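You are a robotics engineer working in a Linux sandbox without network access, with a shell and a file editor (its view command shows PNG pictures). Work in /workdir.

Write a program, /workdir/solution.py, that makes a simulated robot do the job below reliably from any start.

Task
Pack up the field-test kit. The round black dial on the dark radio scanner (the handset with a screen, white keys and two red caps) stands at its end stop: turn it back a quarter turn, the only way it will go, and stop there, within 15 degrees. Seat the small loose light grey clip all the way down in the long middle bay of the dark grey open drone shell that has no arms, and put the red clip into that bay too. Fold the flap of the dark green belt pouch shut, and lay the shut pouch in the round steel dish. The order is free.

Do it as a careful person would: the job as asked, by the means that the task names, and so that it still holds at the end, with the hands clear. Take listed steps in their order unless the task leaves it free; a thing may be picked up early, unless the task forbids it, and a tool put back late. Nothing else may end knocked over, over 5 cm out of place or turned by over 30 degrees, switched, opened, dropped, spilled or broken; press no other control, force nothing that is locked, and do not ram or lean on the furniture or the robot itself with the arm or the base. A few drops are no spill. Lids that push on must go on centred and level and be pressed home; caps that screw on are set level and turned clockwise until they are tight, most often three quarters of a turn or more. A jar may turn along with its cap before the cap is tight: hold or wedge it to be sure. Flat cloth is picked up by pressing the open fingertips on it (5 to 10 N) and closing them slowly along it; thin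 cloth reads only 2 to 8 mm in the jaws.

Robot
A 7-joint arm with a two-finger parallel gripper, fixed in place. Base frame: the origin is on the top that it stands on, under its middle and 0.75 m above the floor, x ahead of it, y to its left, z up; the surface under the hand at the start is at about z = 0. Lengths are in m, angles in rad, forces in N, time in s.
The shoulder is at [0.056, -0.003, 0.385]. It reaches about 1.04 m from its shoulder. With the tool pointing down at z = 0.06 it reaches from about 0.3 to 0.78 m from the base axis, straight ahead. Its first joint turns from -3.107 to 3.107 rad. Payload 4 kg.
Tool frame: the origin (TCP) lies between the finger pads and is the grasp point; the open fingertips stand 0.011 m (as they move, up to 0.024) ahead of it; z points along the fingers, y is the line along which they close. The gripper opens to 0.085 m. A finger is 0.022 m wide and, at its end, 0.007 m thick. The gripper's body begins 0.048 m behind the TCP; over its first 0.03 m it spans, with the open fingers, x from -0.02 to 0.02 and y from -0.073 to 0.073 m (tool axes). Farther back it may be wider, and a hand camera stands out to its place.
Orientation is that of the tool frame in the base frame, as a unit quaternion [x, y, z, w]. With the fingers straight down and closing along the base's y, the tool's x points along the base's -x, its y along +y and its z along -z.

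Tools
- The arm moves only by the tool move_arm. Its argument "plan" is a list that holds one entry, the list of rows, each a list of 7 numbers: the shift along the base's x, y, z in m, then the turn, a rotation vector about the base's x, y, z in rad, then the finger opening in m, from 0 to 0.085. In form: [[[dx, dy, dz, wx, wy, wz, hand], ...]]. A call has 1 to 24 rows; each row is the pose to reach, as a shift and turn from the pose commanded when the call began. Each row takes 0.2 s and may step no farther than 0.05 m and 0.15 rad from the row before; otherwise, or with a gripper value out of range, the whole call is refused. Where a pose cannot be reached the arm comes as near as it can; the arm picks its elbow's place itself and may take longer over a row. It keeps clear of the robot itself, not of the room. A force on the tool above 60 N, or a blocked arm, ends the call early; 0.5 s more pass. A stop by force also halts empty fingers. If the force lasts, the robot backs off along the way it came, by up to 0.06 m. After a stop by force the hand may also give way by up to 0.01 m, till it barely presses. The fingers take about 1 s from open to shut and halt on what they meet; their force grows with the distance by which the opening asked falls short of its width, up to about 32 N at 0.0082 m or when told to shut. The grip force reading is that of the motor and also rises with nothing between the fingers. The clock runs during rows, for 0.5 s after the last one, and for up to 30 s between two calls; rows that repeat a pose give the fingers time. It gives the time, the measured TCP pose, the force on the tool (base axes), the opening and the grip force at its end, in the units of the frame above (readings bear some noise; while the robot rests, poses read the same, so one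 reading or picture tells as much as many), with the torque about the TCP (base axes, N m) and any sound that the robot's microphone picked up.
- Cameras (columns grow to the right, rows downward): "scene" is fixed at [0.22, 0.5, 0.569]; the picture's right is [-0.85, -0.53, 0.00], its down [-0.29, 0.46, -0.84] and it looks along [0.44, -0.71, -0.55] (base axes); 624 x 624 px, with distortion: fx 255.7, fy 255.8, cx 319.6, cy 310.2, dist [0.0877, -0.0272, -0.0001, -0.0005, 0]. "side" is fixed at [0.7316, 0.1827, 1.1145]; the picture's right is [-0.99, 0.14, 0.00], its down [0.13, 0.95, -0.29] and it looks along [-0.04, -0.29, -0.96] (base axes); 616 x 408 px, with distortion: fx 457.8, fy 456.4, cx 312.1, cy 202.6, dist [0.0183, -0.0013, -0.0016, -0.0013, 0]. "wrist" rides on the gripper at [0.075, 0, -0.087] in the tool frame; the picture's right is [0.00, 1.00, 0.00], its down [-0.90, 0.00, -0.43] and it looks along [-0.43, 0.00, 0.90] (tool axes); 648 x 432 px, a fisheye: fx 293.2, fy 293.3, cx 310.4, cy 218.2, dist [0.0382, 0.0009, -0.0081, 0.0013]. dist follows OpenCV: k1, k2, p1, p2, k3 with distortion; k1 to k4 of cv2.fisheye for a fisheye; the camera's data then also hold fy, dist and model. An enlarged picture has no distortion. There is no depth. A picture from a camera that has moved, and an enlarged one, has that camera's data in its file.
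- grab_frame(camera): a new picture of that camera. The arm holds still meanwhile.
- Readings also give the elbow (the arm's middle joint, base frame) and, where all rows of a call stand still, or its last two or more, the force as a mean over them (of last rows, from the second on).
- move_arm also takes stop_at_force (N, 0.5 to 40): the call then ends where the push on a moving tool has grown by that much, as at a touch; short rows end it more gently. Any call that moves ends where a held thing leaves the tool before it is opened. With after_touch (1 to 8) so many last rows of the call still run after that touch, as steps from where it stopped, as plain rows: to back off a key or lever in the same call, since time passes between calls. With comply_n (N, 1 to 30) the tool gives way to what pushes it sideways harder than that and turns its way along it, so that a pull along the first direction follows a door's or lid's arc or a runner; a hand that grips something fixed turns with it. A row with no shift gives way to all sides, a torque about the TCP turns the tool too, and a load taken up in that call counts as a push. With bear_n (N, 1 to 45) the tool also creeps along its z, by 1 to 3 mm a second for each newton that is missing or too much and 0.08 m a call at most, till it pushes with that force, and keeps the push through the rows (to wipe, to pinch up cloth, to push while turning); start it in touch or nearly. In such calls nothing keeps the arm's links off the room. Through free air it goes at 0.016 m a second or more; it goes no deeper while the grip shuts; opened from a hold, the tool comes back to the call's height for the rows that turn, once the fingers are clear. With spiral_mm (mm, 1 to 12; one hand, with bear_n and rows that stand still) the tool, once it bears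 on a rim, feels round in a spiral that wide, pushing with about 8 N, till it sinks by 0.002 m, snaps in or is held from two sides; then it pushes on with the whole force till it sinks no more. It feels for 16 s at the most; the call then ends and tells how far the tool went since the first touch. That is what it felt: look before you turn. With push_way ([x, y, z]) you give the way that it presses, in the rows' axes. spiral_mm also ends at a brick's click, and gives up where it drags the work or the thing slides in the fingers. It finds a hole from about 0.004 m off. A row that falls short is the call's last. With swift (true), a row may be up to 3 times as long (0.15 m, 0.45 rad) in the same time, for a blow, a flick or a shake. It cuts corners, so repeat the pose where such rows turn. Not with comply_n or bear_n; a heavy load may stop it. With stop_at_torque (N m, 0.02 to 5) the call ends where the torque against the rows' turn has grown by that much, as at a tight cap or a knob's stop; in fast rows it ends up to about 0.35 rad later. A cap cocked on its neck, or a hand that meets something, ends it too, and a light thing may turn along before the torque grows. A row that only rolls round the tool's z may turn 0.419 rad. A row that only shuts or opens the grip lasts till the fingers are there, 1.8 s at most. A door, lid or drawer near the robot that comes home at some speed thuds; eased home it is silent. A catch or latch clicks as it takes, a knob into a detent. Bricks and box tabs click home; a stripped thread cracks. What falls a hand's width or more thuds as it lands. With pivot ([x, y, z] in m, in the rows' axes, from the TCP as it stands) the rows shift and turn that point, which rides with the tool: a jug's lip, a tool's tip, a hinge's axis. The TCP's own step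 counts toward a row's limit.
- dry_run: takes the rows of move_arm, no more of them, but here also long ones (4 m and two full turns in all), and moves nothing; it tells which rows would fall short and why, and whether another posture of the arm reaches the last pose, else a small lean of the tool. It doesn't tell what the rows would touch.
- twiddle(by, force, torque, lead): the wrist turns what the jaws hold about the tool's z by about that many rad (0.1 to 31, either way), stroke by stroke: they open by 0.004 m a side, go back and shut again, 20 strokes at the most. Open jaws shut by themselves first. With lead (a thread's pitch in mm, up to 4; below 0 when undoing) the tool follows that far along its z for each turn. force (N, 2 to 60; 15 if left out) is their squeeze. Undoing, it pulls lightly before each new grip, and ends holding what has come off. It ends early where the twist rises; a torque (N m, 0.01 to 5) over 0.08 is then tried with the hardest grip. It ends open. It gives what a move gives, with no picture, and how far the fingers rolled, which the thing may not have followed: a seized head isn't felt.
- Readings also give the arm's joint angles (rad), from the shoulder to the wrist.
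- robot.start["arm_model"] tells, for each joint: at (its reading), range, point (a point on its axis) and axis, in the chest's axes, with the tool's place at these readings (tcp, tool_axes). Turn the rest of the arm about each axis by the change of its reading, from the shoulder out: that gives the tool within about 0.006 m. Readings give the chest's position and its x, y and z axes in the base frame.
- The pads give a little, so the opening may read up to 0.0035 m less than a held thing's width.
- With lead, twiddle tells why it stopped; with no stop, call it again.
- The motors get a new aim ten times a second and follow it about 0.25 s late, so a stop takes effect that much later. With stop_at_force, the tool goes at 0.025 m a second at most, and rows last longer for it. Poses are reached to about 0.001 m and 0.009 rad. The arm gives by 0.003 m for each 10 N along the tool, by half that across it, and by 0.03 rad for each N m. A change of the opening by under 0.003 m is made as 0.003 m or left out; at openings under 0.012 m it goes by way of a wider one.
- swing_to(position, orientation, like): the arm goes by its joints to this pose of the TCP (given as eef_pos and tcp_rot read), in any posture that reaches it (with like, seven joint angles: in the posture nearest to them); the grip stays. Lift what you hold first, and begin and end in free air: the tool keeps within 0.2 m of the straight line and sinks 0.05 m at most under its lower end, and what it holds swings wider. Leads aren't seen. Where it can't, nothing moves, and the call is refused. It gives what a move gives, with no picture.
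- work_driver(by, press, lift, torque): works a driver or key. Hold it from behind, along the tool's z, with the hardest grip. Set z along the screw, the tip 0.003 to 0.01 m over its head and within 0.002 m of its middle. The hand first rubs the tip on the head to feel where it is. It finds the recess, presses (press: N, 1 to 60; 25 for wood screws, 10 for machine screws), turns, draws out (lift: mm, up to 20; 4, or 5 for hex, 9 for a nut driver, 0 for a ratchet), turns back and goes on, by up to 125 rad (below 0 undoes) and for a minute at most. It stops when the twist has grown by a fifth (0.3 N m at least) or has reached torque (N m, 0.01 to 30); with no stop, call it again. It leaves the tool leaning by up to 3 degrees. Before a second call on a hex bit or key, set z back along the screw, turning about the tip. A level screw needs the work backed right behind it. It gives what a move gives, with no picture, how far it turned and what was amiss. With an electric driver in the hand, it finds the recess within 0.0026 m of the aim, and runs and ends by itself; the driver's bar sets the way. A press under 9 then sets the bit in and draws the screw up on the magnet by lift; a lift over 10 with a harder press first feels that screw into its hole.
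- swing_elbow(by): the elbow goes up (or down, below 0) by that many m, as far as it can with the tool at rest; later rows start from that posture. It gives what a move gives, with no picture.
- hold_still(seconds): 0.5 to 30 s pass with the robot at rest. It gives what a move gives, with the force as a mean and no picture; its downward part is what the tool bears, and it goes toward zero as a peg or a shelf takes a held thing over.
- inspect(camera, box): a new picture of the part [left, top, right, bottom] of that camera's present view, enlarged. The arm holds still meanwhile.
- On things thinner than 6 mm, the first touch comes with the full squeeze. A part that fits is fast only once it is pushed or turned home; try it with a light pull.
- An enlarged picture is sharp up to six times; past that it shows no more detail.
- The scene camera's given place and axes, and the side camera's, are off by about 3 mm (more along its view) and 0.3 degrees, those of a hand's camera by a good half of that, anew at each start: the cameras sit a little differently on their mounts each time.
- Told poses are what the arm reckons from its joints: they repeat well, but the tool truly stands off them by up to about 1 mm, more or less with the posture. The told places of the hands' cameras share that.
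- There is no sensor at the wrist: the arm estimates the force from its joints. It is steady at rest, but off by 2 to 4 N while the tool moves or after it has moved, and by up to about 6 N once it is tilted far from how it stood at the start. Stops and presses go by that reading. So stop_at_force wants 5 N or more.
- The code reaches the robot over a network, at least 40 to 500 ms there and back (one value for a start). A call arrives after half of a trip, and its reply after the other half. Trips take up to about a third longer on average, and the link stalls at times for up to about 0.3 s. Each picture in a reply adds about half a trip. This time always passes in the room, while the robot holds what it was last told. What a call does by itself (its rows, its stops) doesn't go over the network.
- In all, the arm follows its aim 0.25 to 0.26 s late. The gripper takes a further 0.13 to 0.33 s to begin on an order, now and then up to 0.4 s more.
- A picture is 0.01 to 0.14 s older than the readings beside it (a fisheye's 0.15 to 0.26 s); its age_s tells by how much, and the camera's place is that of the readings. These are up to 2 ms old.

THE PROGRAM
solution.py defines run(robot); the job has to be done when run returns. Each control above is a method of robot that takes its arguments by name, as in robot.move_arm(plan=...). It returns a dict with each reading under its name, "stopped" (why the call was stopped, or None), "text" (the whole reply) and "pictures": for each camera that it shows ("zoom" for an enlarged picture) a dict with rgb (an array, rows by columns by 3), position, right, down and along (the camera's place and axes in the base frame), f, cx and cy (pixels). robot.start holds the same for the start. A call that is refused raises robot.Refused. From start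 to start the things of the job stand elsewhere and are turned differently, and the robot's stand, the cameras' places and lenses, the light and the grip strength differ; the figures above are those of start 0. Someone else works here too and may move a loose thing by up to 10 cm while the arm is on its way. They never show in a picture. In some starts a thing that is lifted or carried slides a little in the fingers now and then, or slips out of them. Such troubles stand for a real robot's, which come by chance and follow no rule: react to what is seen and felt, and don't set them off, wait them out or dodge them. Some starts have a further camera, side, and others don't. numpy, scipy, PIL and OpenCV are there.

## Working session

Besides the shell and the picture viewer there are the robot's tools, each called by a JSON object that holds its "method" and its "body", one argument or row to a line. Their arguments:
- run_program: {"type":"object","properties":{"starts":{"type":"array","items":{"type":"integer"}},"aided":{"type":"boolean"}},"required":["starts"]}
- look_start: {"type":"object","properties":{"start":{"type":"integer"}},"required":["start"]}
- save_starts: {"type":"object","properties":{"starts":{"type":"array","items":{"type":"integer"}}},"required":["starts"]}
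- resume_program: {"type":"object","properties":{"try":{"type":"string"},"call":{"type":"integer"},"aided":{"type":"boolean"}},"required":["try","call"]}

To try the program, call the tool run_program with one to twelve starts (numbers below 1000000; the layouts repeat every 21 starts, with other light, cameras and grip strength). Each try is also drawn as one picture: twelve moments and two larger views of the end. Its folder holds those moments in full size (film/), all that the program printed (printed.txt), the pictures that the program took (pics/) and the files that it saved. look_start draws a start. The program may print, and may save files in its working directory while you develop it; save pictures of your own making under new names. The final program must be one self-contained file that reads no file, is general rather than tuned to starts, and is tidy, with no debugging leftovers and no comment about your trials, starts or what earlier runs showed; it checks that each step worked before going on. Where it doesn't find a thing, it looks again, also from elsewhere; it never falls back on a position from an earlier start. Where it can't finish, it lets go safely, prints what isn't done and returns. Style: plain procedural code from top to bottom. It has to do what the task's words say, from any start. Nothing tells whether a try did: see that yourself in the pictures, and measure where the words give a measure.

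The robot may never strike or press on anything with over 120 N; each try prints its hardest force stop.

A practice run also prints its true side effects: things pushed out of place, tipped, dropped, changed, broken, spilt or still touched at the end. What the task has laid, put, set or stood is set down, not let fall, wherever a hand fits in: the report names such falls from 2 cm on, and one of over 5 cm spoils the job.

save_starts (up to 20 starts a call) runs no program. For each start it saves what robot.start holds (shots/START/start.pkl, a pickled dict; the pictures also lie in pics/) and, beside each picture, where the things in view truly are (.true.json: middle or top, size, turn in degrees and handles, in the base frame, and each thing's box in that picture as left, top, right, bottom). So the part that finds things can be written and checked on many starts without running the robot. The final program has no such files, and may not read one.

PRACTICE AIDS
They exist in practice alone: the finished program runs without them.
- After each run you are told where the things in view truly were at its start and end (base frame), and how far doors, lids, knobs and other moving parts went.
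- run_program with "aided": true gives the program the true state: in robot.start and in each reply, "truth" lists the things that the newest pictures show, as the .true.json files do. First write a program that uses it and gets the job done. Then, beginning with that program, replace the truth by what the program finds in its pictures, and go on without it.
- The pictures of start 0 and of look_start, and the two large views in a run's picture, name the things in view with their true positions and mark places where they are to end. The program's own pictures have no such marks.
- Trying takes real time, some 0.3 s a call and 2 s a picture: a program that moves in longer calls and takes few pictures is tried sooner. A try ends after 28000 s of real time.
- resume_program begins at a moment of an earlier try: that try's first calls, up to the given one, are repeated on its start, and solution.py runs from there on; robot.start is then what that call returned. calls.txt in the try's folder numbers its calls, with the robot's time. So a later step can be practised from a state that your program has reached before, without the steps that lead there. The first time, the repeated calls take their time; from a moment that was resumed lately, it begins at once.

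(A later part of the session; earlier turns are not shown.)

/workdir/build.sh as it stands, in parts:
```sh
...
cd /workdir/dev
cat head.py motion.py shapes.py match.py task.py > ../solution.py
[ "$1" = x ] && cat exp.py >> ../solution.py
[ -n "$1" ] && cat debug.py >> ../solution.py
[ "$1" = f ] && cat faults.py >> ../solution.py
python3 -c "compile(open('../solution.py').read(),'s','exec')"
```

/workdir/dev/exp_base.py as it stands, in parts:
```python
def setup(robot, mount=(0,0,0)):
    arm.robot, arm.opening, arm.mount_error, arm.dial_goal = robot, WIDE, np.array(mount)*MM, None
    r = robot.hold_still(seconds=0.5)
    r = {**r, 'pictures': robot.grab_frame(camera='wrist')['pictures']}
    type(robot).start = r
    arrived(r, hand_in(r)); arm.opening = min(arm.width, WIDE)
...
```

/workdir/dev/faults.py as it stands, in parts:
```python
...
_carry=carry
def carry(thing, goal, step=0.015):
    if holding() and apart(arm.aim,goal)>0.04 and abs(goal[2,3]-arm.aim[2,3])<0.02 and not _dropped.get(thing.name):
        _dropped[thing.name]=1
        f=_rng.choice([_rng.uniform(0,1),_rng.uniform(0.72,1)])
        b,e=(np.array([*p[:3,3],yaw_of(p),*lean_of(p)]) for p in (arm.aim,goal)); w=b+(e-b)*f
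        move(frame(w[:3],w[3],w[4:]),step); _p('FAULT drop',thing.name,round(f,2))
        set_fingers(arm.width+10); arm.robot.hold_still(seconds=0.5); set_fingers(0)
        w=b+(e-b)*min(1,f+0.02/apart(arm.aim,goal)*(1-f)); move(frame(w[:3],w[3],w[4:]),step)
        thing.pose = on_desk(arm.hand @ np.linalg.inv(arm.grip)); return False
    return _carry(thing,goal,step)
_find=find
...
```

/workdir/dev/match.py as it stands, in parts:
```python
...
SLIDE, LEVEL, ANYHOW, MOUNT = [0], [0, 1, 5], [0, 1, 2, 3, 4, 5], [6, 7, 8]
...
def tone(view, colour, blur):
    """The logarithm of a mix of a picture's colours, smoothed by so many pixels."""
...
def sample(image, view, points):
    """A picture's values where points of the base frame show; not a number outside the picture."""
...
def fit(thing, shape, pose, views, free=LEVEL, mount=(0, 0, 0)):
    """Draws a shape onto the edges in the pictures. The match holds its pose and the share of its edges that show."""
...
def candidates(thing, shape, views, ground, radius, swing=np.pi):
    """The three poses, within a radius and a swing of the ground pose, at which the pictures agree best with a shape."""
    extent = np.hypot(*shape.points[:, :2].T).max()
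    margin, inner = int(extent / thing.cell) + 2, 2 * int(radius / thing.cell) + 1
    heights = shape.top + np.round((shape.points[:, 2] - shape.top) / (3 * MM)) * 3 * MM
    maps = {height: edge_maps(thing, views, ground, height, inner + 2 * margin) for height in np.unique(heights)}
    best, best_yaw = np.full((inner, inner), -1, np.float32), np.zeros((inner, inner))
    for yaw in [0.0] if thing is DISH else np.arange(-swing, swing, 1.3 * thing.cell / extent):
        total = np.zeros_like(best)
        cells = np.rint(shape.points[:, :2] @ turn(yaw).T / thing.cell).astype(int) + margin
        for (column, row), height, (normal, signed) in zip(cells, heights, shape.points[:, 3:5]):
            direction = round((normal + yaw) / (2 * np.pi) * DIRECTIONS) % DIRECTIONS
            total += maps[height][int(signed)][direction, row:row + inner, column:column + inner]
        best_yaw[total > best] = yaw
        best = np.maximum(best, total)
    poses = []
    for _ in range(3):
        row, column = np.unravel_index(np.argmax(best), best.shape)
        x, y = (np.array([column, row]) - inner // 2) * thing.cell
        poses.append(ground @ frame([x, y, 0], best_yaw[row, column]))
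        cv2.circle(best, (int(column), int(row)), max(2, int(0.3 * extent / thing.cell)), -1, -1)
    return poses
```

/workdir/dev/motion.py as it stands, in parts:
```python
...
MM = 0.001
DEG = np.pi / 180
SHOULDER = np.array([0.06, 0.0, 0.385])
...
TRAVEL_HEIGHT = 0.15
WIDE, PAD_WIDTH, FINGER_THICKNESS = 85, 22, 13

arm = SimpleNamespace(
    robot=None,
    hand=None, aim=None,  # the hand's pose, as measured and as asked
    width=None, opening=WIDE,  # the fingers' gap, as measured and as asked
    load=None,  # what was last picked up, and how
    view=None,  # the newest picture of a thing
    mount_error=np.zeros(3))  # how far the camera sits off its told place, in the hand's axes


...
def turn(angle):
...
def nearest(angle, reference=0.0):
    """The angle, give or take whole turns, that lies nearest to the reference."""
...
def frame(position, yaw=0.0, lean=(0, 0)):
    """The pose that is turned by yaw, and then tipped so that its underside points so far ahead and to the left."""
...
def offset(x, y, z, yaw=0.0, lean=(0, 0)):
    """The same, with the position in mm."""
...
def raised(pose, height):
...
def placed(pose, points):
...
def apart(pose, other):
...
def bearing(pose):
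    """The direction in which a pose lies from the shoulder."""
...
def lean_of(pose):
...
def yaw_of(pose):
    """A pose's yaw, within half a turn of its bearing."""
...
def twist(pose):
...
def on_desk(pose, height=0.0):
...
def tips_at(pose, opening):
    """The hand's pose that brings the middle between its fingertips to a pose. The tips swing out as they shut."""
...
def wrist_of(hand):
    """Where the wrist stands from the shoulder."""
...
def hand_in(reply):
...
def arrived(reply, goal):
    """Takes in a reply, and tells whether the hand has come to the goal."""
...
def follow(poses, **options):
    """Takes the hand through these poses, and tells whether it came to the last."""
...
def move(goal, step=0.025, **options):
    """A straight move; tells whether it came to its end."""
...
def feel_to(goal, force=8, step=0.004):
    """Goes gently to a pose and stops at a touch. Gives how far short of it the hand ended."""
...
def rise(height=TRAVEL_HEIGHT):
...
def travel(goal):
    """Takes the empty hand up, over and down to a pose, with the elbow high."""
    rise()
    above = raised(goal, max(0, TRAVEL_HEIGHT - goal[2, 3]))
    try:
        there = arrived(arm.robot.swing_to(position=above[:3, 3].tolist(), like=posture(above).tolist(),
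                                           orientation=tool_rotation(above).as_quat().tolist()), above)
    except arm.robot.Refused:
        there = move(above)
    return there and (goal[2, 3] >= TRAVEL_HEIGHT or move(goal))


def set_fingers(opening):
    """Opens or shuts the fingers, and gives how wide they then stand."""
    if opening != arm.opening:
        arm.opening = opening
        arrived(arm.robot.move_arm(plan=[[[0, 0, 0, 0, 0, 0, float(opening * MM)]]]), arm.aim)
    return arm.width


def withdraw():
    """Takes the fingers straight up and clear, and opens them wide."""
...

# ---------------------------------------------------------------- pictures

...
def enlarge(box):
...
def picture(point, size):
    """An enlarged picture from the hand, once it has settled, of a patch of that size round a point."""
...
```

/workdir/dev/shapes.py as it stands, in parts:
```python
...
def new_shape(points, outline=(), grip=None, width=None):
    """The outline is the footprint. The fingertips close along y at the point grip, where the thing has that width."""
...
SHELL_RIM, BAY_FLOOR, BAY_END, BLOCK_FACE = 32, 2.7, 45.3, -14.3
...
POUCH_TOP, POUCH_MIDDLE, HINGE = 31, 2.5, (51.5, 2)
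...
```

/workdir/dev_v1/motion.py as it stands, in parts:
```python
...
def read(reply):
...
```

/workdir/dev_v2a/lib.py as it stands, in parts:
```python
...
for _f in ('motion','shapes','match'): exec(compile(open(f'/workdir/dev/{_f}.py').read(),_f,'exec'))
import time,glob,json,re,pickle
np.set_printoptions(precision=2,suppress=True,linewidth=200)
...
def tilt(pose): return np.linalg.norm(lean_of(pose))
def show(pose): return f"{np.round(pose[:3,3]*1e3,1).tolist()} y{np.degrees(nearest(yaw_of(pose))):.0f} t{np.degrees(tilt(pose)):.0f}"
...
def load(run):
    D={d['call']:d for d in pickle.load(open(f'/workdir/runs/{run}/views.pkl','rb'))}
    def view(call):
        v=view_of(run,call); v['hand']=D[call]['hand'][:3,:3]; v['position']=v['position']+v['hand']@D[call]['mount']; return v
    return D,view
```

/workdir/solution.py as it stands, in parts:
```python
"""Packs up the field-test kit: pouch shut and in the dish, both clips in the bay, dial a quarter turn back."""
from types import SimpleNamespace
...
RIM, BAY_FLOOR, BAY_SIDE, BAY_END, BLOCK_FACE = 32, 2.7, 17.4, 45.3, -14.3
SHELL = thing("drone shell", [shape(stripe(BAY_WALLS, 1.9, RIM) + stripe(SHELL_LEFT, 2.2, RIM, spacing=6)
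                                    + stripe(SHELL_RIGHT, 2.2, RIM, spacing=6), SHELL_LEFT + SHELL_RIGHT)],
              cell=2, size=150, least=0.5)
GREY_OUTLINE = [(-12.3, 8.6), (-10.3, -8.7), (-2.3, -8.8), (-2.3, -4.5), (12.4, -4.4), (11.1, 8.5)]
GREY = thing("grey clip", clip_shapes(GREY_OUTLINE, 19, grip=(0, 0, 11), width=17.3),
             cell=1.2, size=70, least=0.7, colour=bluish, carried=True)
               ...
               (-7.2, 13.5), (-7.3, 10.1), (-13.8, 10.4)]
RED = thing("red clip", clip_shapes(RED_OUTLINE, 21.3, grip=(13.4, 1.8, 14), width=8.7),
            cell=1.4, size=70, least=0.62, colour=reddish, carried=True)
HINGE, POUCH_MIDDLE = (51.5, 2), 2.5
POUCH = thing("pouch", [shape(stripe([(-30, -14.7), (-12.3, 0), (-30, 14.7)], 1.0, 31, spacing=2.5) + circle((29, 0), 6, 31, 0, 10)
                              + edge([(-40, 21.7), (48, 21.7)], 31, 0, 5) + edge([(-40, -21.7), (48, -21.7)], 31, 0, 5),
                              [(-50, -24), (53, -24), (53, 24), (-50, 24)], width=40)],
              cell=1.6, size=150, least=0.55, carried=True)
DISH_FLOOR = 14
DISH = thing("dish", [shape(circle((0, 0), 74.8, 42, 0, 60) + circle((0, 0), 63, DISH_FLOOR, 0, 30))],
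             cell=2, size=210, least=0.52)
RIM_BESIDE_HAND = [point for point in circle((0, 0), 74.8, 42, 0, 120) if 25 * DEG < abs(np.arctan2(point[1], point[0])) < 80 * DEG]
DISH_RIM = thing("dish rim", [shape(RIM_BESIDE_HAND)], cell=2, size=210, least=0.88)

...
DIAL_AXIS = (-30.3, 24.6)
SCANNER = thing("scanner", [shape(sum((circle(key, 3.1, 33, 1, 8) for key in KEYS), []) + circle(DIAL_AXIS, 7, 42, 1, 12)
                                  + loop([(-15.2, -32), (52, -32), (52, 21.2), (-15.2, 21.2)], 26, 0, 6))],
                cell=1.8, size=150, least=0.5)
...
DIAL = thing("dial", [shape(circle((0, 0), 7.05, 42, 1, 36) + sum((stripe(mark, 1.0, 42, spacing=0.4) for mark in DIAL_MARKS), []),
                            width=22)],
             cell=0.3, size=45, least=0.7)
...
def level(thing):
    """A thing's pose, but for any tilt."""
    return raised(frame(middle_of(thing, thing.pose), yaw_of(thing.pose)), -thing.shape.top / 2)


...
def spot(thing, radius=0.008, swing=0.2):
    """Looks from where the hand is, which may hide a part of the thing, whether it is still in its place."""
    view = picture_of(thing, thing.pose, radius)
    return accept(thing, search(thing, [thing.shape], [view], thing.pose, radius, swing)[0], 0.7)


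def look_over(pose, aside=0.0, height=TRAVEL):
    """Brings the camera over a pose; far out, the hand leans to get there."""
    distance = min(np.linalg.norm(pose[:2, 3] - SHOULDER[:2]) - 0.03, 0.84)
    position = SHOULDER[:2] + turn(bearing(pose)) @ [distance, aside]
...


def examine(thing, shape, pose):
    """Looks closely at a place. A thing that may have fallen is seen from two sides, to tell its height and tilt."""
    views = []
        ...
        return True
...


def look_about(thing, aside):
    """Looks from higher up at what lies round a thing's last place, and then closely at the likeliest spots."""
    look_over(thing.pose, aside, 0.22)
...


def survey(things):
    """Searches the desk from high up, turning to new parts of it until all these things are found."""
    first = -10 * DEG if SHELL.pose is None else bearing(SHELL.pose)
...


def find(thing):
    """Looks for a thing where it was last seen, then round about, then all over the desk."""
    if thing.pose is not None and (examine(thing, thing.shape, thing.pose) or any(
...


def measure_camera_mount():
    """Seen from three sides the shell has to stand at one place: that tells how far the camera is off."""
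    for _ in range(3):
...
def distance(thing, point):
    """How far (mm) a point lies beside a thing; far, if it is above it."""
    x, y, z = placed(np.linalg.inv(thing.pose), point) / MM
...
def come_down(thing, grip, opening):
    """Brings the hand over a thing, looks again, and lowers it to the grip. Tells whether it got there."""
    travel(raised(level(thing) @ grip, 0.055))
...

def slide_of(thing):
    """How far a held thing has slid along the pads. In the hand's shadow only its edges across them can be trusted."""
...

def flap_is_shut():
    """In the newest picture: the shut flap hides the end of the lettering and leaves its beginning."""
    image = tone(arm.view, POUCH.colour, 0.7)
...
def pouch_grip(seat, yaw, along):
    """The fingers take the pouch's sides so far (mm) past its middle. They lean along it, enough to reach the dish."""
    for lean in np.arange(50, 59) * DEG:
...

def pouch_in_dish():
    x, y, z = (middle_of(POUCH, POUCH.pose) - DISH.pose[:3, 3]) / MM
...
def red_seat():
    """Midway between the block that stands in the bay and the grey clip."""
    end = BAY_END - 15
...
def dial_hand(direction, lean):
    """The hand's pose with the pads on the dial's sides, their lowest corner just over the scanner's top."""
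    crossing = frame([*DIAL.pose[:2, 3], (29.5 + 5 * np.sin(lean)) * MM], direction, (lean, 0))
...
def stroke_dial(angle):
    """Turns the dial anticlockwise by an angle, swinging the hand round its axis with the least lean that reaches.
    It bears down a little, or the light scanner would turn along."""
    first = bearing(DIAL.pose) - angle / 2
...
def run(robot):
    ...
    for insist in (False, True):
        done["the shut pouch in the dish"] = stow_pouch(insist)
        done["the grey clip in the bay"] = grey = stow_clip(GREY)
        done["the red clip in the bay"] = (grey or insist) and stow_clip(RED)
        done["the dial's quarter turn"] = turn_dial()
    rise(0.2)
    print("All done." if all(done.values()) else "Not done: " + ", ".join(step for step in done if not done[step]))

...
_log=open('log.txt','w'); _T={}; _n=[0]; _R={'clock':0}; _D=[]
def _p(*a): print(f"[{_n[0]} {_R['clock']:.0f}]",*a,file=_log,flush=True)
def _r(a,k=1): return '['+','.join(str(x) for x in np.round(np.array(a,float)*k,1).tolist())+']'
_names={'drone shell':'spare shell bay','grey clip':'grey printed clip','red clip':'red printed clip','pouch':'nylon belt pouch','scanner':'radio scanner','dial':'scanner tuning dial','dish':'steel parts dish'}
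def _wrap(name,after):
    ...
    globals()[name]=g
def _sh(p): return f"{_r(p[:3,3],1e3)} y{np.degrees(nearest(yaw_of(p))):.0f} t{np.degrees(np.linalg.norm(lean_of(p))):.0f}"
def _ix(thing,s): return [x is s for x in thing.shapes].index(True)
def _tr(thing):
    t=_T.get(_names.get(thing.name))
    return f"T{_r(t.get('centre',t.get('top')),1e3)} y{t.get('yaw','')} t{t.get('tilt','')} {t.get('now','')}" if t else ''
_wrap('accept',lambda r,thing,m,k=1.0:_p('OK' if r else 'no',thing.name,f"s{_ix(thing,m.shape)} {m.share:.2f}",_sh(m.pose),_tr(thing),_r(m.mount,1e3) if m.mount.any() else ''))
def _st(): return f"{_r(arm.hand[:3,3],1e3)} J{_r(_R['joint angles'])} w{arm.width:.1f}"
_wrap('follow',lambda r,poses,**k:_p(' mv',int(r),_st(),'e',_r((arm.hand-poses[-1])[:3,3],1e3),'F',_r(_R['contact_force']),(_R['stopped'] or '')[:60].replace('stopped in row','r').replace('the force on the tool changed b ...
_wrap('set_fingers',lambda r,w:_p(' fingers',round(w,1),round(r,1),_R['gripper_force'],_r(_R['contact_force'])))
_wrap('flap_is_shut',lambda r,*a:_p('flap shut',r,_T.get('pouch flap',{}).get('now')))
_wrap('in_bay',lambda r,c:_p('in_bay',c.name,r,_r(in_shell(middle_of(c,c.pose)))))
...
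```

```bash
cd /workdir/dev && python3 - <<'EOF'
s=open('match.py').read()
s=s.replace('"""The three poses, within a radius and a swing of the ground pose, at which the pictures agree best with a shape."""','"""The three poses, within a radius and a swing of the ground pose, at which a shape best suits the pictures."""')
open('match.py','w').write(s)
s=open('motion.py').read()
s=s.replace('''arm = SimpleNamespace(
    robot=None,
    hand=None, aim=None,  # the hand's pose, as measured and as asked
    width=None, opening=WIDE,  # the fingers' gap, as measured and as asked
    load=None,  # what was last picked up, and how
    view=None,  # the newest picture of a thing
    mount_error=np.zeros(3))  # how far the camera sits off its told place, in the hand's axes
''','''arm = SimpleNamespace(
    robot=None,
    hand=None, aim=None,  # the hand's pose, as measured and as asked
    width=None, opening=None,  # the fingers' gap, as measured and as asked
    load=None,  # what was last picked up, and how
    view=None,  # the newest picture of a thing
    mount_error=None)  # how far the camera sits off its told place, in the hand's axes
''')
open('motion.py','w').write(s)
EOF
cat > task.py <<'EOF'


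# ---------------------------------------------------------------- finding the things

FALL_HEIGHTS = (0.0, DISH_FLOOR * MM, 0.03)


def middle_of(thing):
    return placed(thing.pose, [0, 0, thing.shape.top / 2])


def level(thing):
    """A thing's pose, but for any tilt."""
    return raised(frame(middle_of(thing), yaw_of(thing.pose)), -thing.shape.top / 2)


def picture_of(thing, pose, radius=0.0):
    """A picture that takes in the thing, if it lies within a radius of the pose."""
    arm.view = picture(placed(pose, [0, 0, thing.shape.points[:, 2].mean()]), thing.size + 2 * max(0, radius - 0.015))
    return arm.view


def ranked(matches):
    return sorted(matches, key=lambda match: -match.share)


def search(thing, shapes, view, ground, radius, swing=np.pi):
    """The ways in which these shapes fit a picture near a pose, the best first."""
    return ranked(fit(thing, shape, pose, [view]) for shape in shapes
                  for pose in candidates(thing, shape, [view], ground, radius, swing))


def accept(thing, matches, strictness=1.0):
    """Takes the first match as the thing's place, if enough of its edges show."""
    good = matches[0].share >= thing.least * strictness
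    if good:
        thing.shape, thing.pose = matches[0].shape, matches[0].pose
    return good


def spot(thing):
    """Looks from where the hand is, which may hide a part of the thing, whether it is still in its place."""
    return accept(thing, search(thing, [thing.shape], picture_of(thing, thing.pose), thing.pose, 0.008, 0.2), 0.7)


def look_over(pose, aside, height=TRAVEL_HEIGHT):
    """Brings the camera over a pose; far out, the hand leans to get there."""
    reach = min(np.linalg.norm(pose[:2, 3] - SHOULDER[:2]) - 0.03, 0.84)
    position = SHOULDER[:2] + turn(bearing(pose)) @ [reach, aside]
    travel(frame([*position, height], bearing(pose), (np.interp(reach, [0.58, 0.84], [0, 35 * DEG]), 0)))


def examine(thing, shape, pose):
    """Looks closely at a place. A thing that may have fallen is seen from two sides, to tell its height and tilt."""
    views = []
    for aside in (0.04, -0.04) if thing.carried else (0.0,):
        look_over(pose, aside)
        views.append(picture_of(thing, pose))
    matches = [search(thing, [shape], view, on_desk(pose, pose[2, 3]), 0.015)[0] for view in views]
    if apart(matches[0].pose, matches[-1].pose) < 2 * MM and accept(thing, ranked(matches)):
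        return True
    if not thing.carried:
        return False
    guesses = [guess for height in FALL_HEIGHTS
               for guess in search(thing, thing.shapes, views[0], on_desk(pose, height), 0.025)[:3]]
    return accept(thing, ranked(fit(thing, guess.shape, guess.pose, views, ANYHOW) for guess in guesses))


def look_about(thing, aside):
    """Looks from higher up at what lies round a thing's last place, and then closely at the likeliest spots."""
    look_over(thing.pose, aside, 0.22)
    view = picture_of(thing, on_desk(thing.pose), 0.12)
    guesses = ranked(guess for height in (FALL_HEIGHTS if thing.carried else [0.0])
                     for guess in search(thing, thing.shapes, view, on_desk(thing.pose, height), 0.12))
    for _ in range(3):
        if not guesses or guesses[0].share < 0.6 * thing.least:
            break
        if examine(thing, guesses[0].shape, guesses[0].pose):
            return True
        guesses = [guess for guess in guesses if apart(on_desk(guess.pose), on_desk(guesses[0].pose)) > 0.02]
    return False


def pick_out(thing, tiles, ground):
    """Enlarges the likeliest spots of a wide view, one after the other, until one of them shows the thing."""
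    for shape in thing.shapes[:1] if thing.pose is None else thing.shapes:
        for guess in candidates(thing, shape, tiles, ground, 0.42):
            if accept(thing, search(thing, [shape], picture_of(thing, guess), guess, 0.008)):
                return True
    return False


def survey(things):
    """Searches the desk from high up, turning to new parts of it until all these things are found."""
    first = -10 * DEG if SHELL.pose is None else bearing(SHELL.pose)
    for direction in (first, -55 * DEG, -30 * DEG, 15 * DEG):
        stand = frame([*SHOULDER[:2], 0], direction)
        travel(stand @ offset(400, 0, 480, 0, (33 * DEG, 0)))
        tiles = [enlarge([left, top, left + 160, top + 160]) for top in (0, 140) for left in (90, 235, 380)]
        things = [thing for thing in things if not pick_out(thing, tiles, stand @ offset(720, 0, 0))]
        if not things:
            break
    return not things


def find(thing):
    """Looks for a thing where it was last seen, then round about, then all over the desk."""
    if thing.pose is not None:
        if examine(thing, thing.shape, thing.pose) or look_about(thing, 0.0) or look_about(thing, 0.08):
            return True
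    return survey([thing]) and examine(thing, thing.shape, thing.pose)


def measure_camera_mount():
    """Seen from three sides the shell has to stand at one place: that tells how far the camera is off."""
    for _ in range(3):
        if not find(SHELL):
            return
        views = []
        for side in (0, -100 * DEG, 100 * DEG):
            travel(frame([*SHELL.pose[:2, 3], TRAVEL_HEIGHT], bearing(SHELL.pose) + side))
            views.append(picture_of(SHELL, SHELL.pose))
        places = [search(SHELL, SHELL.shapes, view, SHELL.pose, 0.012, 0.2)[0].pose[:2, 3] for view in views]
        terms = [np.c_[np.eye(2), -view["hand"][:2, :2]] for view in views]
        x, y, *mount = np.linalg.lstsq(np.vstack(terms), np.ravel(places), rcond=None)[0]
        match = fit(SHELL, SHELL.shape, frame([x, y, 0], yaw_of(SHELL.pose)), views, LEVEL + MOUNT, (*mount, 0))
        if accept(SHELL, [match], 1.5):
            arm.mount_error = arm.mount_error + match.mount
            return


# ---------------------------------------------------------------- taking and laying down
# A grip is the hand's pose in the frame of the thing that it takes. A seat is a thing's pose in that of its holder.

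def gap_to(thing, point):
    """How far (mm) a point lies beside a thing; far, if it is above it."""
    x, y, z = placed(np.linalg.inv(thing.pose), point) / MM
    if z > thing.shape.top / MM + 2:
        return np.inf
    return -cv2.pointPolygonTest(np.float32(thing.shape.outline), (x, y), True)


def room(thing, grip, opening):
    """How near (mm) the open fingers come to the other things, in a grip on this one; 4 mm is as good as more."""
    fingers = [(x, side * (opening / 2 + y), z) for x in (-PAD_WIDTH / 2, 0, PAD_WIDTH / 2) for side in (-1, 1)
               for y in (0, FINGER_THICKNESS) for z in range(0, 41, 8)]
    points = placed(level(thing) @ grip @ np.linalg.inv(tips_at(np.eye(4), opening)), MM * np.array(fingers))
    others = [other for other in (SHELL, POUCH, GREY, RED) if other is not thing and other.pose is not None]
    return min([4] + [gap_to(other, point) for other in others for point in points])


def come_down(thing, grip, opening):
    """Brings the hand over a thing, looks again, and lowers it to the grip. Tells whether it got there."""
    travel(raised(level(thing) @ grip, 0.055))
    if not spot(thing):
        return False
    set_fingers(opening)
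    return move(raised(level(thing) @ grip, 0.028)) and feel_to(level(thing) @ grip) < 3 * MM


def holding():
    return arm.load is not None and arm.opening == 0 and arm.width > 0.75 * arm.load.width


def carry(goal, step=0.015):
    """Moves with the load, and tells whether both arrived. A lost load lies about under the hand."""
    if not holding():
        return False
    there = move(goal, step)
    arm.load.thing.pose = on_desk(arm.hand @ np.linalg.inv(arm.load.grip))
    return there and holding()


def pick_up(thing, grip, opening, lift):
    """Grips a thing and lifts it, if it has its right width in the fingers. Tells whether it is held."""
    if not come_down(thing, grip, opening):
        return False
    if thing.way_back is None or thing.pose[2, 3] < 8 * MM:
        thing.way_back = arm.aim
    arm.load = SimpleNamespace(thing=thing, grip=grip, opening=opening, lift=lift, width=set_fingers(0))
    if abs(arm.load.width - thing.shape.width) > max(2.5, 0.18 * thing.shape.width):
        set_fingers(opening)
    carry(raised(arm.aim, lift), 0.01)
    return holding()


def slide_of(load):
    """How far the load has slid along the pads. In the hand's shadow only its edges across them can be trusted."""
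    pose = arm.hand @ np.linalg.inv(load.grip)
    points = load.thing.shape.points * [1, 1, 1, 1, 0, 1]
    facing = np.cos(points[:, 3]) * np.sign(load.grip[0, 0])
    edges = new_shape([*points[abs(facing) > 0.5], *points[facing < -0.7] * [1, 1, 0, 1, 0, 1]])
    view = picture_of(load.thing, pose)
    match = max((fit(load.thing, edges, pose @ offset(x, 0, 0), [view], SLIDE) for x in range(-8, 9, 4)),
                key=lambda match: match.share - 10 * apart(match.pose, pose))
    return np.linalg.inv(pose) @ match.pose if match.share > 0.2 else np.eye(4)


def put_back():
    """Sets whatever is still in the hand down on the desk, where it was taken from."""
    if holding():
        carry(raised(arm.load.thing.way_back, arm.load.lift))
    if holding():
        feel_to(raised(arm.load.thing.way_back, -0.008), 7, 0.003)
        set_fingers(arm.load.opening)


def lay_down(holder, seat, height, slack, opening):
    """Lowers the load over its seat in a holder, to a height (mm) or to a touch within slack (mm) of that, and opens
    the fingers. If the holder is no longer there, or the load won't go in, it is put back."""
    load = arm.load
    outline, floor = (DISH_RIM, DISH_FLOOR) if holder is DISH else (SHELL, BAY_FLOOR)
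    if carry(raised(holder.pose @ seat @ load.grip, load.lift)) and spot(outline):
        hand = holder.pose @ seat @ np.linalg.inv(slide_of(load)) @ load.grip
        if carry(raised(hand, load.lift - 3 * MM)) and feel_to(raised(hand, height * MM), 5, 0.003) < slack * MM:
            load.thing.pose = on_desk(holder.pose @ seat, floor * MM)
            set_fingers(opening)
        else:
            carry(raised(hand, load.lift))
    put_back()


# ---------------------------------------------------------------- the pouch

POUCH_OPENING = 58


def flap_is_shut():
    """In the newest picture: the shut flap hides the end of the lettering and leaves its beginning."""
    image = tone(arm.view, POUCH.colour, 0.7)
    patch = np.dstack(np.broadcast_arrays(np.linspace(0, 8, 30), np.linspace(-13.5, -9, 12)[:, None], POUCH_TOP))
    beginning, end = (sample(image, arm.view, placed(POUCH.pose, (patch + [x, 0, 0]) * MM)) for x in (-19, 0))
    return np.nanstd(end) < 0.4 * np.nanstd(beginning)


def pusher(angle, yaw, clearance=0):
    """The hand's pose on the pouch in which the shut fingers hold the flap at an angle from open."""
    x, z = turn(angle) @ [36 + clearance, 42.5] + HINGE
    return tips_at(offset(x + PAD_WIDTH / 2, 0, z, yaw), 0)


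def fold_flap():
    """Pushes the flap round its hinge, and presses it home."""
    yaw = np.pi if twist(POUCH.pose) > 45 * DEG else 0.0
    if come_down(POUCH, pusher(0, yaw, clearance=9), 0):
        follow([level(POUCH) @ pusher(angle, yaw) for angle in np.arange(0, 91, 5) * DEG])
        feel_to(raised(arm.aim, -0.008), 6, 0.002)


def pouch_grip(seat, yaw, along):
    """The fingers take the pouch's sides so far (mm) past its middle. They lean along it, enough to reach the dish."""
    for lean in np.arange(50, 59) * DEG:
        grip = tips_at(offset(POUCH_MIDDLE, 0, 0, yaw) @ offset(along, 0, 18, 0, (lean, 0)), POUCH.shape.width)
        if np.linalg.norm(wrist_of(raised(DISH.pose @ seat @ grip, DISH_FLOOR * MM))) < 0.725:
            break
    return grip


def pouch_in_dish():
    x, y, z = (middle_of(POUCH) - DISH.pose[:3, 3]) / MM
    return np.hypot(x, y) < 25 and z < 36


def stow_pouch(insist):
    """Shuts the pouch and lays it in the dish. If a clip is in the fingers' way it waits, unless told to insist."""
    for _ in range(7):
        if not (find(DISH) and find(POUCH)):
            break
        if not flap_is_shut():
            fold_flap()
        elif pouch_in_dish():
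            return True
        else:
            yaw = 0.0 if np.cos(yaw_of(POUCH.pose) - bearing(POUCH.pose) + 20 * DEG) > 0 else np.pi
            DISH.pose = DISH_RIM.pose = frame(DISH.pose[:3, 3], bearing(DISH.pose))
            seat = offset(0, 0, 0, yaw) @ offset(-POUCH_MIDDLE, 0, 0)
            grips = [pouch_grip(seat, yaw, along) for along in (8, 2, 14, 20)]
            grip = max(grips, key=lambda grip: room(POUCH, grip, POUCH_OPENING))
            if room(POUCH, grip, POUCH_OPENING) < 2 and not insist:
                break
            if pick_up(POUCH, grip, POUCH_OPENING, lift=0.062):
                lay_down(DISH, seat, height=DISH_FLOOR - 4, slack=20, opening=POUCH_OPENING - 2)
        withdraw()
    return False


# ---------------------------------------------------------------- the clips

def in_shell(points):
    return placed(np.linalg.inv(SHELL.pose), points) / MM


def in_bay(clip):
    x, y, z = in_shell(middle_of(clip))
    return abs(x - 3) < 42 and abs(y) < 13 and z < (18 if clip is GREY else 24)


def grey_seat():
    """Tipped away from the bay's end wall: so the fingers fit in, and leave room for the red clip."""
    width = GREY.shape.width
    return offset(BAY_END - 5 - width, -0.5, 0, 0, (27 * DEG, 0)) @ offset(width / 2, 0, 0, np.pi / 2)


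def red_seat():
    """Midway between the block that stands in the bay and the grey clip."""
    end = BAY_END - 15
    if GREY.pose is not None and in_bay(GREY):
        end = in_shell(placed(GREY.pose, [(x * MM, y * MM, 0) for x, y in GREY.shape.outline]))[:, 0].min()
    return offset(max((BLOCK_FACE + end) / 2, 0), -0.5, 0)


def drawbacks(grip, clip, seat):
    """What speaks against a grip, the worst first: the wrist can't take it, it hides the clip, it twists the wrist."""
    most = max(twist(clip.pose @ grip), twist(SHELL.pose @ seat @ grip))
    return most > 165 * DEG, np.linalg.inv(grip)[0, 3] < -5 * MM, most


def stow_clip(clip):
    """The grey clip is lowered till it touches the bay's floor, the red one till the fingertips are at the rim."""
    for _ in range(6):
        if not (find(SHELL) and find(clip)):
            break
        if in_bay(clip):
            return True
        seat, width = grey_seat() if clip is GREY else red_seat(), clip.shape.width
        grips = [tips_at(offset(*clip.shape.grip, yaw), width) for yaw in (0, np.pi)]
        grip = min(grips, key=lambda grip: drawbacks(grip, clip, seat))
        openings = (width + 9,) if clip is GREY else (width + 23, width + 14, width + 9)
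        if pick_up(clip, grip, max(openings, key=lambda opening: room(clip, grip, opening)), lift=0.046):
            if clip is GREY:
                lay_down(SHELL, seat, height=BAY_FLOOR - 3, slack=8, opening=width + 3.3)
            else:
                tips = SHELL_RIM - 2.5 if width < 12 else SHELL_RIM + 1.5
                lay_down(SHELL, seat, height=tips - clip.shape.grip[2], slack=3, opening=width + 4.5)
        withdraw()
    return False


# ---------------------------------------------------------------- the dial

STROKE = 46 * DEG


def dial_hand(direction, lean):
    """The hand's pose with the pads on the dial's sides, their lowest corner just over the scanner's top."""
    crossing = frame([*DIAL.pose[:2, 3], (29.5 + 5 * np.sin(lean)) * MM], direction, (lean, 0))
    return tips_at(crossing @ offset(PAD_WIDTH / 2 - 5, 0, 0), DIAL.shape.width)


def stroke_dial(angle):
    """Turns the dial anticlockwise by an angle, swinging the hand round its axis with the least lean that reaches.
    It bears down a little, so that the desk holds the light scanner."""
    first = bearing(DIAL.pose) - angle / 2
    for lean in np.arange(10, 61, 2) * DEG:
        if np.linalg.norm(wrist_of(dial_hand(bearing(DIAL.pose) + STROKE / 2, lean))) < 0.70:
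            break
    if come_down(DIAL, np.linalg.inv(DIAL.pose) @ dial_hand(first, lean), DIAL.shape.width + 10):
        if abs(set_fingers(DIAL.shape.width - 6) - DIAL.shape.width) < 3:
            way = [dial_hand(first + angle * k / 16, lean) for k in [0, 0, *range(17), 16, 16]]
            follow([raised(hand, -2 * MM) for hand in way] + way[-1:])
        set_fingers(DIAL.shape.width + 10)


def turn_dial():
    """Turns the dial in strokes, until its marks stand a quarter turn from where they first stood on the scanner."""
    for _ in range(7):
        if not find(SCANNER):
            break
        DIAL.pose = SCANNER.pose @ offset(*DIAL_AXIS, 0)
        if accept(DIAL, search(DIAL, DIAL.shapes, picture_of(DIAL, DIAL.pose), DIAL.pose, 0.006)):
            setting = yaw_of(DIAL.pose) - yaw_of(SCANNER.pose)
            if DIAL.goal is None:
                DIAL.goal = setting + np.pi / 2
            left = nearest(DIAL.goal - setting)
            if abs(left) < 7 * DEG:
                return True
            stroke_dial(np.clip(left, -STROKE, STROKE))
            withdraw()
    return False


# ---------------------------------------------------------------- the job

def run(robot):
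    things = [SHELL, POUCH, GREY, RED, SCANNER, DISH]
    for thing in things:
        thing.shape, thing.pose, thing.way_back = thing.shapes[0], None, None
    DIAL.goal = None
    arm.robot, arm.opening, arm.load, arm.mount_error = robot, WIDE, None, np.zeros(3)
    arrived(robot.start, hand_in(robot.start))

    pouch = grey = red = dial = False
    try:
        survey(things)
        measure_camera_mount()
        # The second round checks each step once more, and takes up what the first had to leave.
        for last_round in (False, True):
            pouch = stow_pouch(insist=last_round)
            grey = stow_clip(GREY)
            red = (grey or last_round) and stow_clip(RED)
            dial = turn_dial()
    except robot.Refused as refusal:
        print("Stopped, as the robot refused a call:", refusal)
        put_back()
        withdraw()
    rise(0.2)

    steps = {"shut pouch in the dish": pouch, "grey clip in the bay": grey, "red clip in the bay": red,
             "dial a quarter turn back": dial}
    undone = [step for step, done in steps.items() if not done]
    print("Not done: " + ", ".join(undone) if undone else "All done.")
EOF
cat > debug.py <<'EOF'


import time as _t, pickle as _pk
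_log=open('log.txt','w'); _T={}; _n=[0]; _R={'clock':0}; _D=[]
def _p(*a): print(f"[{_n[0]} {_R['clock']:.0f}]",*a,file=_log,flush=True)
def _r(a,k=1): return '['+','.join(str(x) for x in np.round(np.array(a,float)*k,1).tolist())+']'
for _a,_b in ((SHELL,'drone shell'),(GREY,'grey clip'),(RED,'red clip'),(POUCH,'pouch'),(SCANNER,'scanner'),(DIAL,'dial'),(DISH,'dish'),(DISH_RIM,'dish rim')): _a.name=_b
_names={'drone shell':'spare shell bay','grey clip':'grey printed clip','red clip':'red printed clip','pouch':'nylon belt pouch','scanner':'radio scanner','dial':'scanner tuning dial','dish':'steel parts dish'}
def _wrap(name,after):
    f=globals()[name]
    def g(*a,**k):
        r=f(*a,**k); after(r,*a,**k); return r
    globals()[name]=g
def _sh(p): return f"{_r(p[:3,3],1e3)} y{np.degrees(nearest(yaw_of(p))):.0f} t{np.degrees(np.linalg.norm(lean_of(p))):.0f}"
def _ix(thing,s): return [x is s for x in thing.shapes].index(True)
def _tr(thing):
    t=_T.get(_names.get(thing.name))
    return f"T{_r(t.get('centre',t.get('top')),1e3)} y{t.get('yaw','')} t{t.get('tilt','')} {t.get('now','')}" if t else ''
_wrap('accept',lambda r,thing,m,k=1.0:_p('OK' if r else 'no',thing.name,f"s{_ix(thing,m[0].shape)} {m[0].share:.2f}",_sh(m[0].pose),_tr(thing),_r(m[0].mount,1e3) if m[0].mount.any() else ''))
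def _st(): return f"{_r(arm.hand[:3,3],1e3)} J{_r(_R['joint angles'])} w{arm.width:.1f}"
_wrap('follow',lambda r,poses,**k:_p(' mv',int(r),_st(),'e',_r((arm.hand-poses[-1])[:3,3],1e3),'F',_r(_R['contact_force']),(_R['stopped'] or '')[:60].replace('stopped in row','r').replace('the force on the tool changed by as much','TOUCH')))
_wrap('set_fingers',lambda r,w:_p(' fingers',round(w,1),round(r,1),_R['gripper_force'],_r(_R['contact_force'])))
_wrap('flap_is_shut',lambda r,*a:_p('flap shut',r,_T.get('pouch flap',{}).get('now')))
_wrap('in_bay',lambda r,c:_p('in_bay',c.name,r,_r(in_shell(middle_of(c)))))
_wrap('pouch_in_dish',lambda r:_p('in_dish',r,_r(middle_of(POUCH)-DISH.pose[:3,3],1e3)))
_wrap('pick_up',lambda r,t,g,o,lift:_p('pick',t.name,r,'grip',_sh(g),'open',o))
_come=come_down
def come_down(t,g,o):
    _p('come',t.name,'room',round(room(t,g,o),1)); return _come(t,g,o)
def _slide(r,load):
    thing=load.thing; t=_T.get(_names[thing.name]); pose=arm.hand@np.linalg.inv(load.grip)
    _p('slide',thing.name,_r(r[0,3:]*np.sign(load.grip[0,0]),1e3),'true',t and _r((np.array(t['centre'])-placed(pose,[0,0,thing.shape.top/2]))@arm.hand[:3,:3],1e3),_tr(thing),'nominal',_sh(pose))
_wrap('slide_of',_slide)
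def _pic(r,*a):
    _D.append(dict(call=_n[0],hand=arm.hand,mount=arm.mount_error,grip=arm.load and arm.load.grip,width=arm.width,truth=dict(_T),poses={t.name:(t.pose,_ix(t,t.shape)) for t in (SHELL,POUCH,GREY,RED,DISH,SCANNER,DIAL)}))
    _pk.dump(_D,open('views.pkl','wb'))
_wrap('enlarge',_pic)
_run=run
def run(robot):
    class W:
        Refused=robot.Refused; start=robot.start
        def __getattr__(s,n):
            def f(**k):
                try: r=getattr(robot,n)(**k)
                except robot.Refused as e: _p('REFUSED',n,e); raise
                _n[0]+=1
                if 'clock' in r: _R.update({k:r[k] for k in r if k!='pictures'})
                for t in r.get('truth',[]): _T[t['name']]=t
                if n=='swing_to': _p(' swing',_r(r['eef_pos'],1e3),_r(r['joint angles']),r['stopped'] or '')
                if 'heard' in r.get('text',''): _p('TEXT',[l for l in r['text'].split('\n') if 'heard' in l])
                return r
            return f
    _run(W())
EOF
python3 - <<'EOF'
s=open('faults.py').read()
s=s.replace("def carry(thing, goal, step=0.015):\n","def carry(goal, step=0.015):\n    thing=arm.load.thing\n").replace("arm.grip","arm.load.grip").replace("_carry(thing,goal,step)","_carry(goal,step)")
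open('faults.py','w').write(s)
s=open('lib.py').read()
s=s.replace("import time,glob","for _a,_b in ((SHELL,'drone shell'),(GREY,'grey clip'),(RED,'red clip'),(POUCH,'pouch'),(SCANNER,'scanner'),(DIAL,'dial'),(DISH,'dish'),(DISH_RIM,'dish rim')): _a.name=_b\nimport time,glob")
open('lib.py','w').write(s)
s=open('exp_base.py').read()
s=s.replace("arm.robot, arm.opening, arm.mount_error, arm.dial_goal = robot, WIDE, np.array(mount)*MM, None","arm.robot, arm.opening, arm.mount_error, DIAL.goal = robot, WIDE, np.array(mount)*MM, None")
open('exp_base.py','w').write(s)
EOF
cd .. && ./build.sh && awk 'length>120{print FILENAME": "FNR}' solution.py; wc solution.py; ./build.sh d; ls runs | grep "^020"
```

```text
  877  5482 41482 solution.py
020_start0
020_start1
020_start11
020_start12
020_start13
020_start14
020_start17
020_start18
020_start19
020_start2
020_start4
020_start6
```

{"method": "run_program", "body": {
  "starts": [99,100,101,102,103,104,105,106,107,108,109,110]
}}

```text
start 99: the program ran to its end; ended at 391 s after 241 calls; force stops 0; side effects: none; picture: runs/026_start99/film.png
truly, at the start (base frame, m): scanner tuning dial middle [0.797, -0.234, 0.034], turned to 180.0 degrees (shut 0.0, open 180.0); grey printed clip middle [0.467, -0.029, 0.01], turned 136.0 degrees; spare shell bay top [0.597, -0.063, 0.002], turned -131.0 degrees; red printed clip middle [0.468, -0.118, 0.011], turned -90.0 degrees; pouch flap middle [0.597, -0.185, 0.02], turned to 0.1 degrees (shut 93.0, open 0.0); nylon belt pouch middle [0.52, -0.182, 0.017], turned -2.0 degrees; steel parts dish middle [0.918, -0.047, 0.021], turned 73.0 degrees; lid middle [0.443, -0.378, 0.099], turned 155.0 degrees; pocket notebook middle [0.409, -0.399,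 0.072], turned -178.0 degrees; flux bottle middle [0.443, -0.378, 0.052], turned 155.0 degrees; shim bag middle [0.565, -0.243, 0.001], turned -180.0 degrees; left shift key middle [0.39, -0.228, 0.006], slid to -0.0 (shut 0.0, open 0.001); backtick key middle [0.395, -0.282, 0.009], slid to -0.0 (shut 0.0, open 0.001); tab key middle [0.389, -0.264, 0.008], slid to -0.0 (shut 0.0, open 0.001); caps lock key middle [0.386, -0.246, 0.007], slid to -0.0 (shut 0.0, open 0.001); left control key middle [0.387, -0.21, 0.005], slid to -0.0 (shut 0.0, open 0.001)
truly, at the end (base frame, m): scanner tuning dial middle [0.797, -0.234, 0.034], turned to 90.3 degrees (shut 0.0, open 180.0); grey printed clip middle [0.574, -0.086, 0.012], turned 8.0 degrees; spare shell bay top [0.597, -0.063, 0.002], turned -131.0 degrees; red printed clip middle [0.595, -0.069, 0.013], turned -165.0 degrees; pouch flap middle [0.949, -0.049, 0.041], turned to 93.0 degrees (shut 93.0, open 0.0); nylon belt pouch middle [0.917, -0.047, 0.03], turned -3.0 degrees; steel parts dish middle [0.918, -0.047, 0.021], turned 73.0 degrees; scanner sweep button middle [0.775, -0.208, 0.029], slid to -0.0 (shut 0.0, open 0.001); scanner level up button middle [0.777, -0.195, 0.029], slid to -0.0 (shut 0.0, open 0.001); radio scanner middle [0.757, -0.238, 0.013], turned -136.0 degrees; felt marker middle [0.713, -0.197, 0.006], turned -33.0 degrees; dust cap middle [0.793, -0.186, 0.017], turned -136.0 degrees; dust cap middle [0.806, -0.199, 0.017], turned -136.0 degrees; aerial plug middle [0.716, -0.307, 0.01], turned -136.0 degrees; washer bag middle [0.68, -0.278, 0.001], turned 180.0 degrees; handwritten note middle [0.648, -0.217, 0.001], its own corners [[0.744, -0.155, 0.001], [0.647, -0.103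, 0.0], [0.553, -0.279, 0.002], [0.65, -0.331, 0.001]], 100% lying open
truly, parts that move: scanner tuning dial turns from 0 (shut) to 180 (open) degrees: 180 at the start, 90.3 to 180 on the way, 90.3 at the end; pouch flap turns from 93 (shut) to 0 (open) degrees: 0.1 at the start, 0.1 to 93 on the way, 93 at the end; left shift key slides from 0 (shut) to 1 (open) mm: -0 at the start, -0 to -0 on the way, -0 at the end; backtick key slides from 0 (shut) to 1 (open) mm: -0 at the start, -0 to -0 on the way, -0 at the end; tab key slides from 0 (shut) to 1 (open) mm: -0 at the start, -0 to -0 on the way, -0 at the end; caps lock key slides from 0 (shut) to 1 (open) mm: -0 at the start, -0 to -0 on the way, -0 at the end; left control key slides from 0 (shut) to 1 (open) mm: -0 at the start, -0 to -0 on the way, -0 at the end; function key slides from 0 (shut) to 1 (open) mm: -0 at the start, -0 to -0 on the way, -0 at the end
All done.

start 100: the program ran to its end; ended at 370 s after 241 calls; force stops 0; side effects: none; picture: runs/026_start100/film.png
truly, at the start (base frame, m): scanner tuning dial middle [0.847, -0.235, 0.034], turned to 180.0 degrees (shut 0.0, open 180.0); grey printed clip middle [0.495, 0.078, 0.01], turned -118.0 degrees; spare shell bay top [0.647, -0.063, 0.002], turned -131.0 degrees; red printed clip middle [0.535, -0.228, 0.011], turned 180.0 degrees; pouch flap middle [0.615, -0.173, 0.019], turned to -0.0 degrees (shut 93.0, open 0.0); nylon belt pouch middle [0.538, -0.177, 0.016], turned 3.0 degrees; steel parts dish middle [1.009, 0.068, 0.021], turned -167.0 degrees; plastic spatula middle [0.672, 0.072, 0.011], turned 1.0 degrees; vented cover middle [0.321, -0.019, 0.046], turned 180.0 degrees
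truly, at the end (base frame, m): scanner tuning dial middle [0.845, -0.234, 0.034], turned to 91.6 degrees (shut 0.0, open 180.0); grey printed clip middle [0.627, -0.082, 0.012], turned 4.0 degrees; spare shell bay top [0.647, -0.063, 0.002], turned -131.0 degrees; red printed clip middle [0.643, -0.066, 0.013], turned -160.0 degrees; pouch flap middle [1.042, 0.07, 0.041], turned to 93.0 degrees (shut 93.0, open 0.0); nylon belt pouch middle [1.01, 0.067, 0.03], turned 4.0 degrees; steel parts dish middle [1.009, 0.068, 0.021], turned -167.0 degrees; scanner sweep button middle [0.824, -0.208, 0.029], slid to -0.0 (shut 0.0, open 0.001); scanner level up button middle [0.825, -0.195, 0.029], slid to -0.0 (shut 0.0, open 0.001); radio scanner middle [0.806, -0.238, 0.013], turned -135.0 degrees; felt marker middle [0.763, -0.197, 0.006], turned -32.0 degrees; dust cap middle [0.841, -0.186, 0.017], turned -135.0 degrees; dust cap middle [0.854, -0.198, 0.017], turned -135.0 degrees; aerial plug middle [0.766, -0.307, 0.01], turned -135.0 degrees; washer bag middle [0.73, -0.279, 0.001], turned 180.0 degrees; handwritten note middle [0.698, -0.217, 0.001], its own corners [[0.794, -0.155, 0.001], [0.697, -0.103, 0.0], [0.603, -0.28, 0.002], [0.7, -0.331, 0.001]], 100% lying open
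truly, parts that move: scanner tuning dial turns from 0 (shut) to 180 (open) degrees: 180 at the start, 91.6 to 180 on the way, 91.6 at the end; pouch flap turns from 93 (shut) to 0 (open) degrees: -0 at the start, -0 to 93 on the way, 93 at the end; left control key slides from 0 (shut) to 1 (open) mm: -0 at the start, -0 to -0 on the way, -0 at the end; left shift key slides from 0 (shut) to 1 (open) mm: -0 at the start, -0 to -0 on the way, -0 at the end; function key slides from 0 (shut) to 1 (open) mm: -0 at the start, -0 to -0 on the way, -0 at the end; pipe key slides from 0 (shut) to 1 (open) mm: -0 at the start, -0 to -0 on the way, -0 at the end; caps lock key slides from 0 (shut) to 1 (open) mm: -0 at the start, -0 to -0 on the way, -0 at the end; tab key slides from 0 (shut) to 1 (open) mm: -0 at the start, -0 to -0 on the way, -0 at the end
All done.

start 101: the program ran to its end; ended at 426 s after 241 calls; force stops 0; side effects: none; picture: runs/026_start101/film.png
truly, at the start (base frame, m): scanner tuning dial middle [0.797, -0.235, 0.034], turned to 180.0 degrees (shut 0.0, open 180.0); grey printed clip middle [0.454, 0.075, 0.01], turned 54.0 degrees; spare shell bay top [0.597, -0.063, 0.002], turned -131.0 degrees; red printed clip middle [0.487, -0.079, 0.011], turned -66.0 degrees; pouch flap middle [0.472, -0.218, 0.019], turned to -0.0 degrees (shut 93.0, open 0.0); nylon belt pouch middle [0.535, -0.176, 0.016], turned -146.0 degrees; steel parts dish middle [0.969, -0.184, 0.021], turned -145.0 degrees; desktop computer middle [0.187, -0.473, 0.341], turned -178.0 degrees; computer power button middle [0.121, -0.435, 0.147], slid to -0.0 (shut 0.0, open 0.002); lid middle [0.443, -0.379, 0.099], turned 155.0 degrees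; pocket notebook middle [0.409, -0.399, 0.072], turned -178.0 degrees; monitor riser middle [0.187, -0.453, 0.069], turned -178.0 degrees; earbud case lid middle [0.16, -0.405, 0.066], turned to -0.0 degrees (shut 0.0, open 110.0); f five key middle [0.283, -0.307, 0.01], slid to -0.0 (shut 0.0, open 0.001); f four key middle [0.309, -0.306, 0.01], slid to -0.0 (shut 0.0, open 0.001); f six key middle [0.264, -0.308, 0.01], slid to -0.0 (shut 0.0, open 0.001)
truly, at the end (base frame, m): scanner tuning dial middle [0.798, -0.234, 0.034], turned to 90.5 degrees (shut 0.0, open 180.0); grey printed clip middle [0.576, -0.086, 0.012], turned 7.0 degrees; spare shell bay top [0.597, -0.063, 0.002], turned -131.0 degrees; red printed clip middle [0.596, -0.068, 0.013], turned -164.0 degrees; pouch flap middle [0.939, -0.178, 0.041], turned to 93.0 degrees (shut 93.0, open 0.0); nylon belt pouch middle [0.971, -0.184, 0.03], turned 168.0 degrees; steel parts dish middle [0.969, -0.184, 0.021], turned -145.0 degrees; radio scanner middle [0.758, -0.238, 0.013], turned -135.0 degrees; felt marker middle [0.713, -0.197, 0.006], turned -27.0 degrees; dust cap middle [0.793, -0.186, 0.017], turned -135.0 degrees; dust cap middle [0.806, -0.198, 0.017], turned -135.0 degrees; aerial plug middle [0.719, -0.308, 0.01], turned -135.0 degrees; washer bag middle [0.68, -0.279, 0.001], turned 180.0 degrees; handwritten note middle [0.648, -0.217, 0.001], its own corners [[0.744, -0.155, 0.001], [0.647, -0.103, 0.0], [0.553, -0.28, 0.002], [0.65, -0.331, 0.001]], 100% lying open; printer spares bag middle [0.719, -0.101, 0.012], turned -64.0 degrees; jumper wire bag middle [0.603, -0.167, 0.001], turned -180.0 degrees
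truly, parts that move: scanner tuning dial turns from 0 (shut) to 180 (open) degrees: 180 at the start, 90.5 to 180 on the way, 90.5 at the end; pouch flap turns from 93 (shut) to 0 (open) degrees: -0 at the start, -0 to 93 on the way, 93 at the end; computer power button slides from 0 (shut) to 2 (open) mm: -0 at the start, -0 to -0 on the way, -0 at the end; earbud case lid turns from 0 (shut) to 110 (open) degrees: -0 at the start, -0 to -0 on the way, -0 at the end; f five key slides from 0 (shut) to 1 (open) mm: -0 at the start, -0 to -0 on the way, -0 at the end; f four key slides from 0 (shut) to 1 (open) mm: -0 at the start, -0 to -0 on the way, -0 at the end; f six key slides from 0 (shut) to 1 (open) mm: -0 at the start, -0 to -0 on the way, -0 at the end; left control key slides from 0 (shut) to 1 (open) mm: -0 at the start, -0 to -0 on the way, -0 at the end
All done.

start 102: the program ran to its end; ended at 402 s after 242 calls; force stops 0; side effects: none; picture: runs/026_start102/film.png
truly, at the start (base frame, m): scanner tuning dial middle [0.797, -0.234, 0.034], turned to 180.0 degrees (shut 0.0, open 180.0); grey printed clip middle [0.494, 0.044, 0.01], turned -167.0 degrees; spare shell bay top [0.597, -0.063, 0.002], turned -131.0 degrees; red printed clip middle [0.466, -0.01, 0.011], turned -50.0 degrees; pouch flap middle [0.472, -0.218, 0.019], turned to -0.0 degrees (shut 93.0, open 0.0); nylon belt pouch middle [0.536, -0.176, 0.016], turned -146.0 degrees; steel parts dish middle [0.948, 0.034, 0.021], turned 112.0 degrees; lid middle [0.443, -0.378, 0.099], turned 155.0 degrees; flux bottle middle [0.443, -0.378, 0.052], turned 155.0 degrees; pocket notebook middle [0.409, -0.399, 0.072], turned -178.0 degrees; radio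 board middle [0.6, -0.342, 0.014], turned -70.0 degrees; shim bag middle [0.565, -0.243, 0.001], turned -180.0 degrees; breadboard middle [0.574, -0.345, 0.005], turned -70.0 degrees; antistatic bag middle [0.486, -0.336, 0.006], turned 180.0 degrees; green mounting plate middle [0.604, -0.292, 0.001], turned 180.0 degrees; escape key middle [0.395, -0.303, 0.01], slid to -0.0 (shut 0.0, open 0.001)
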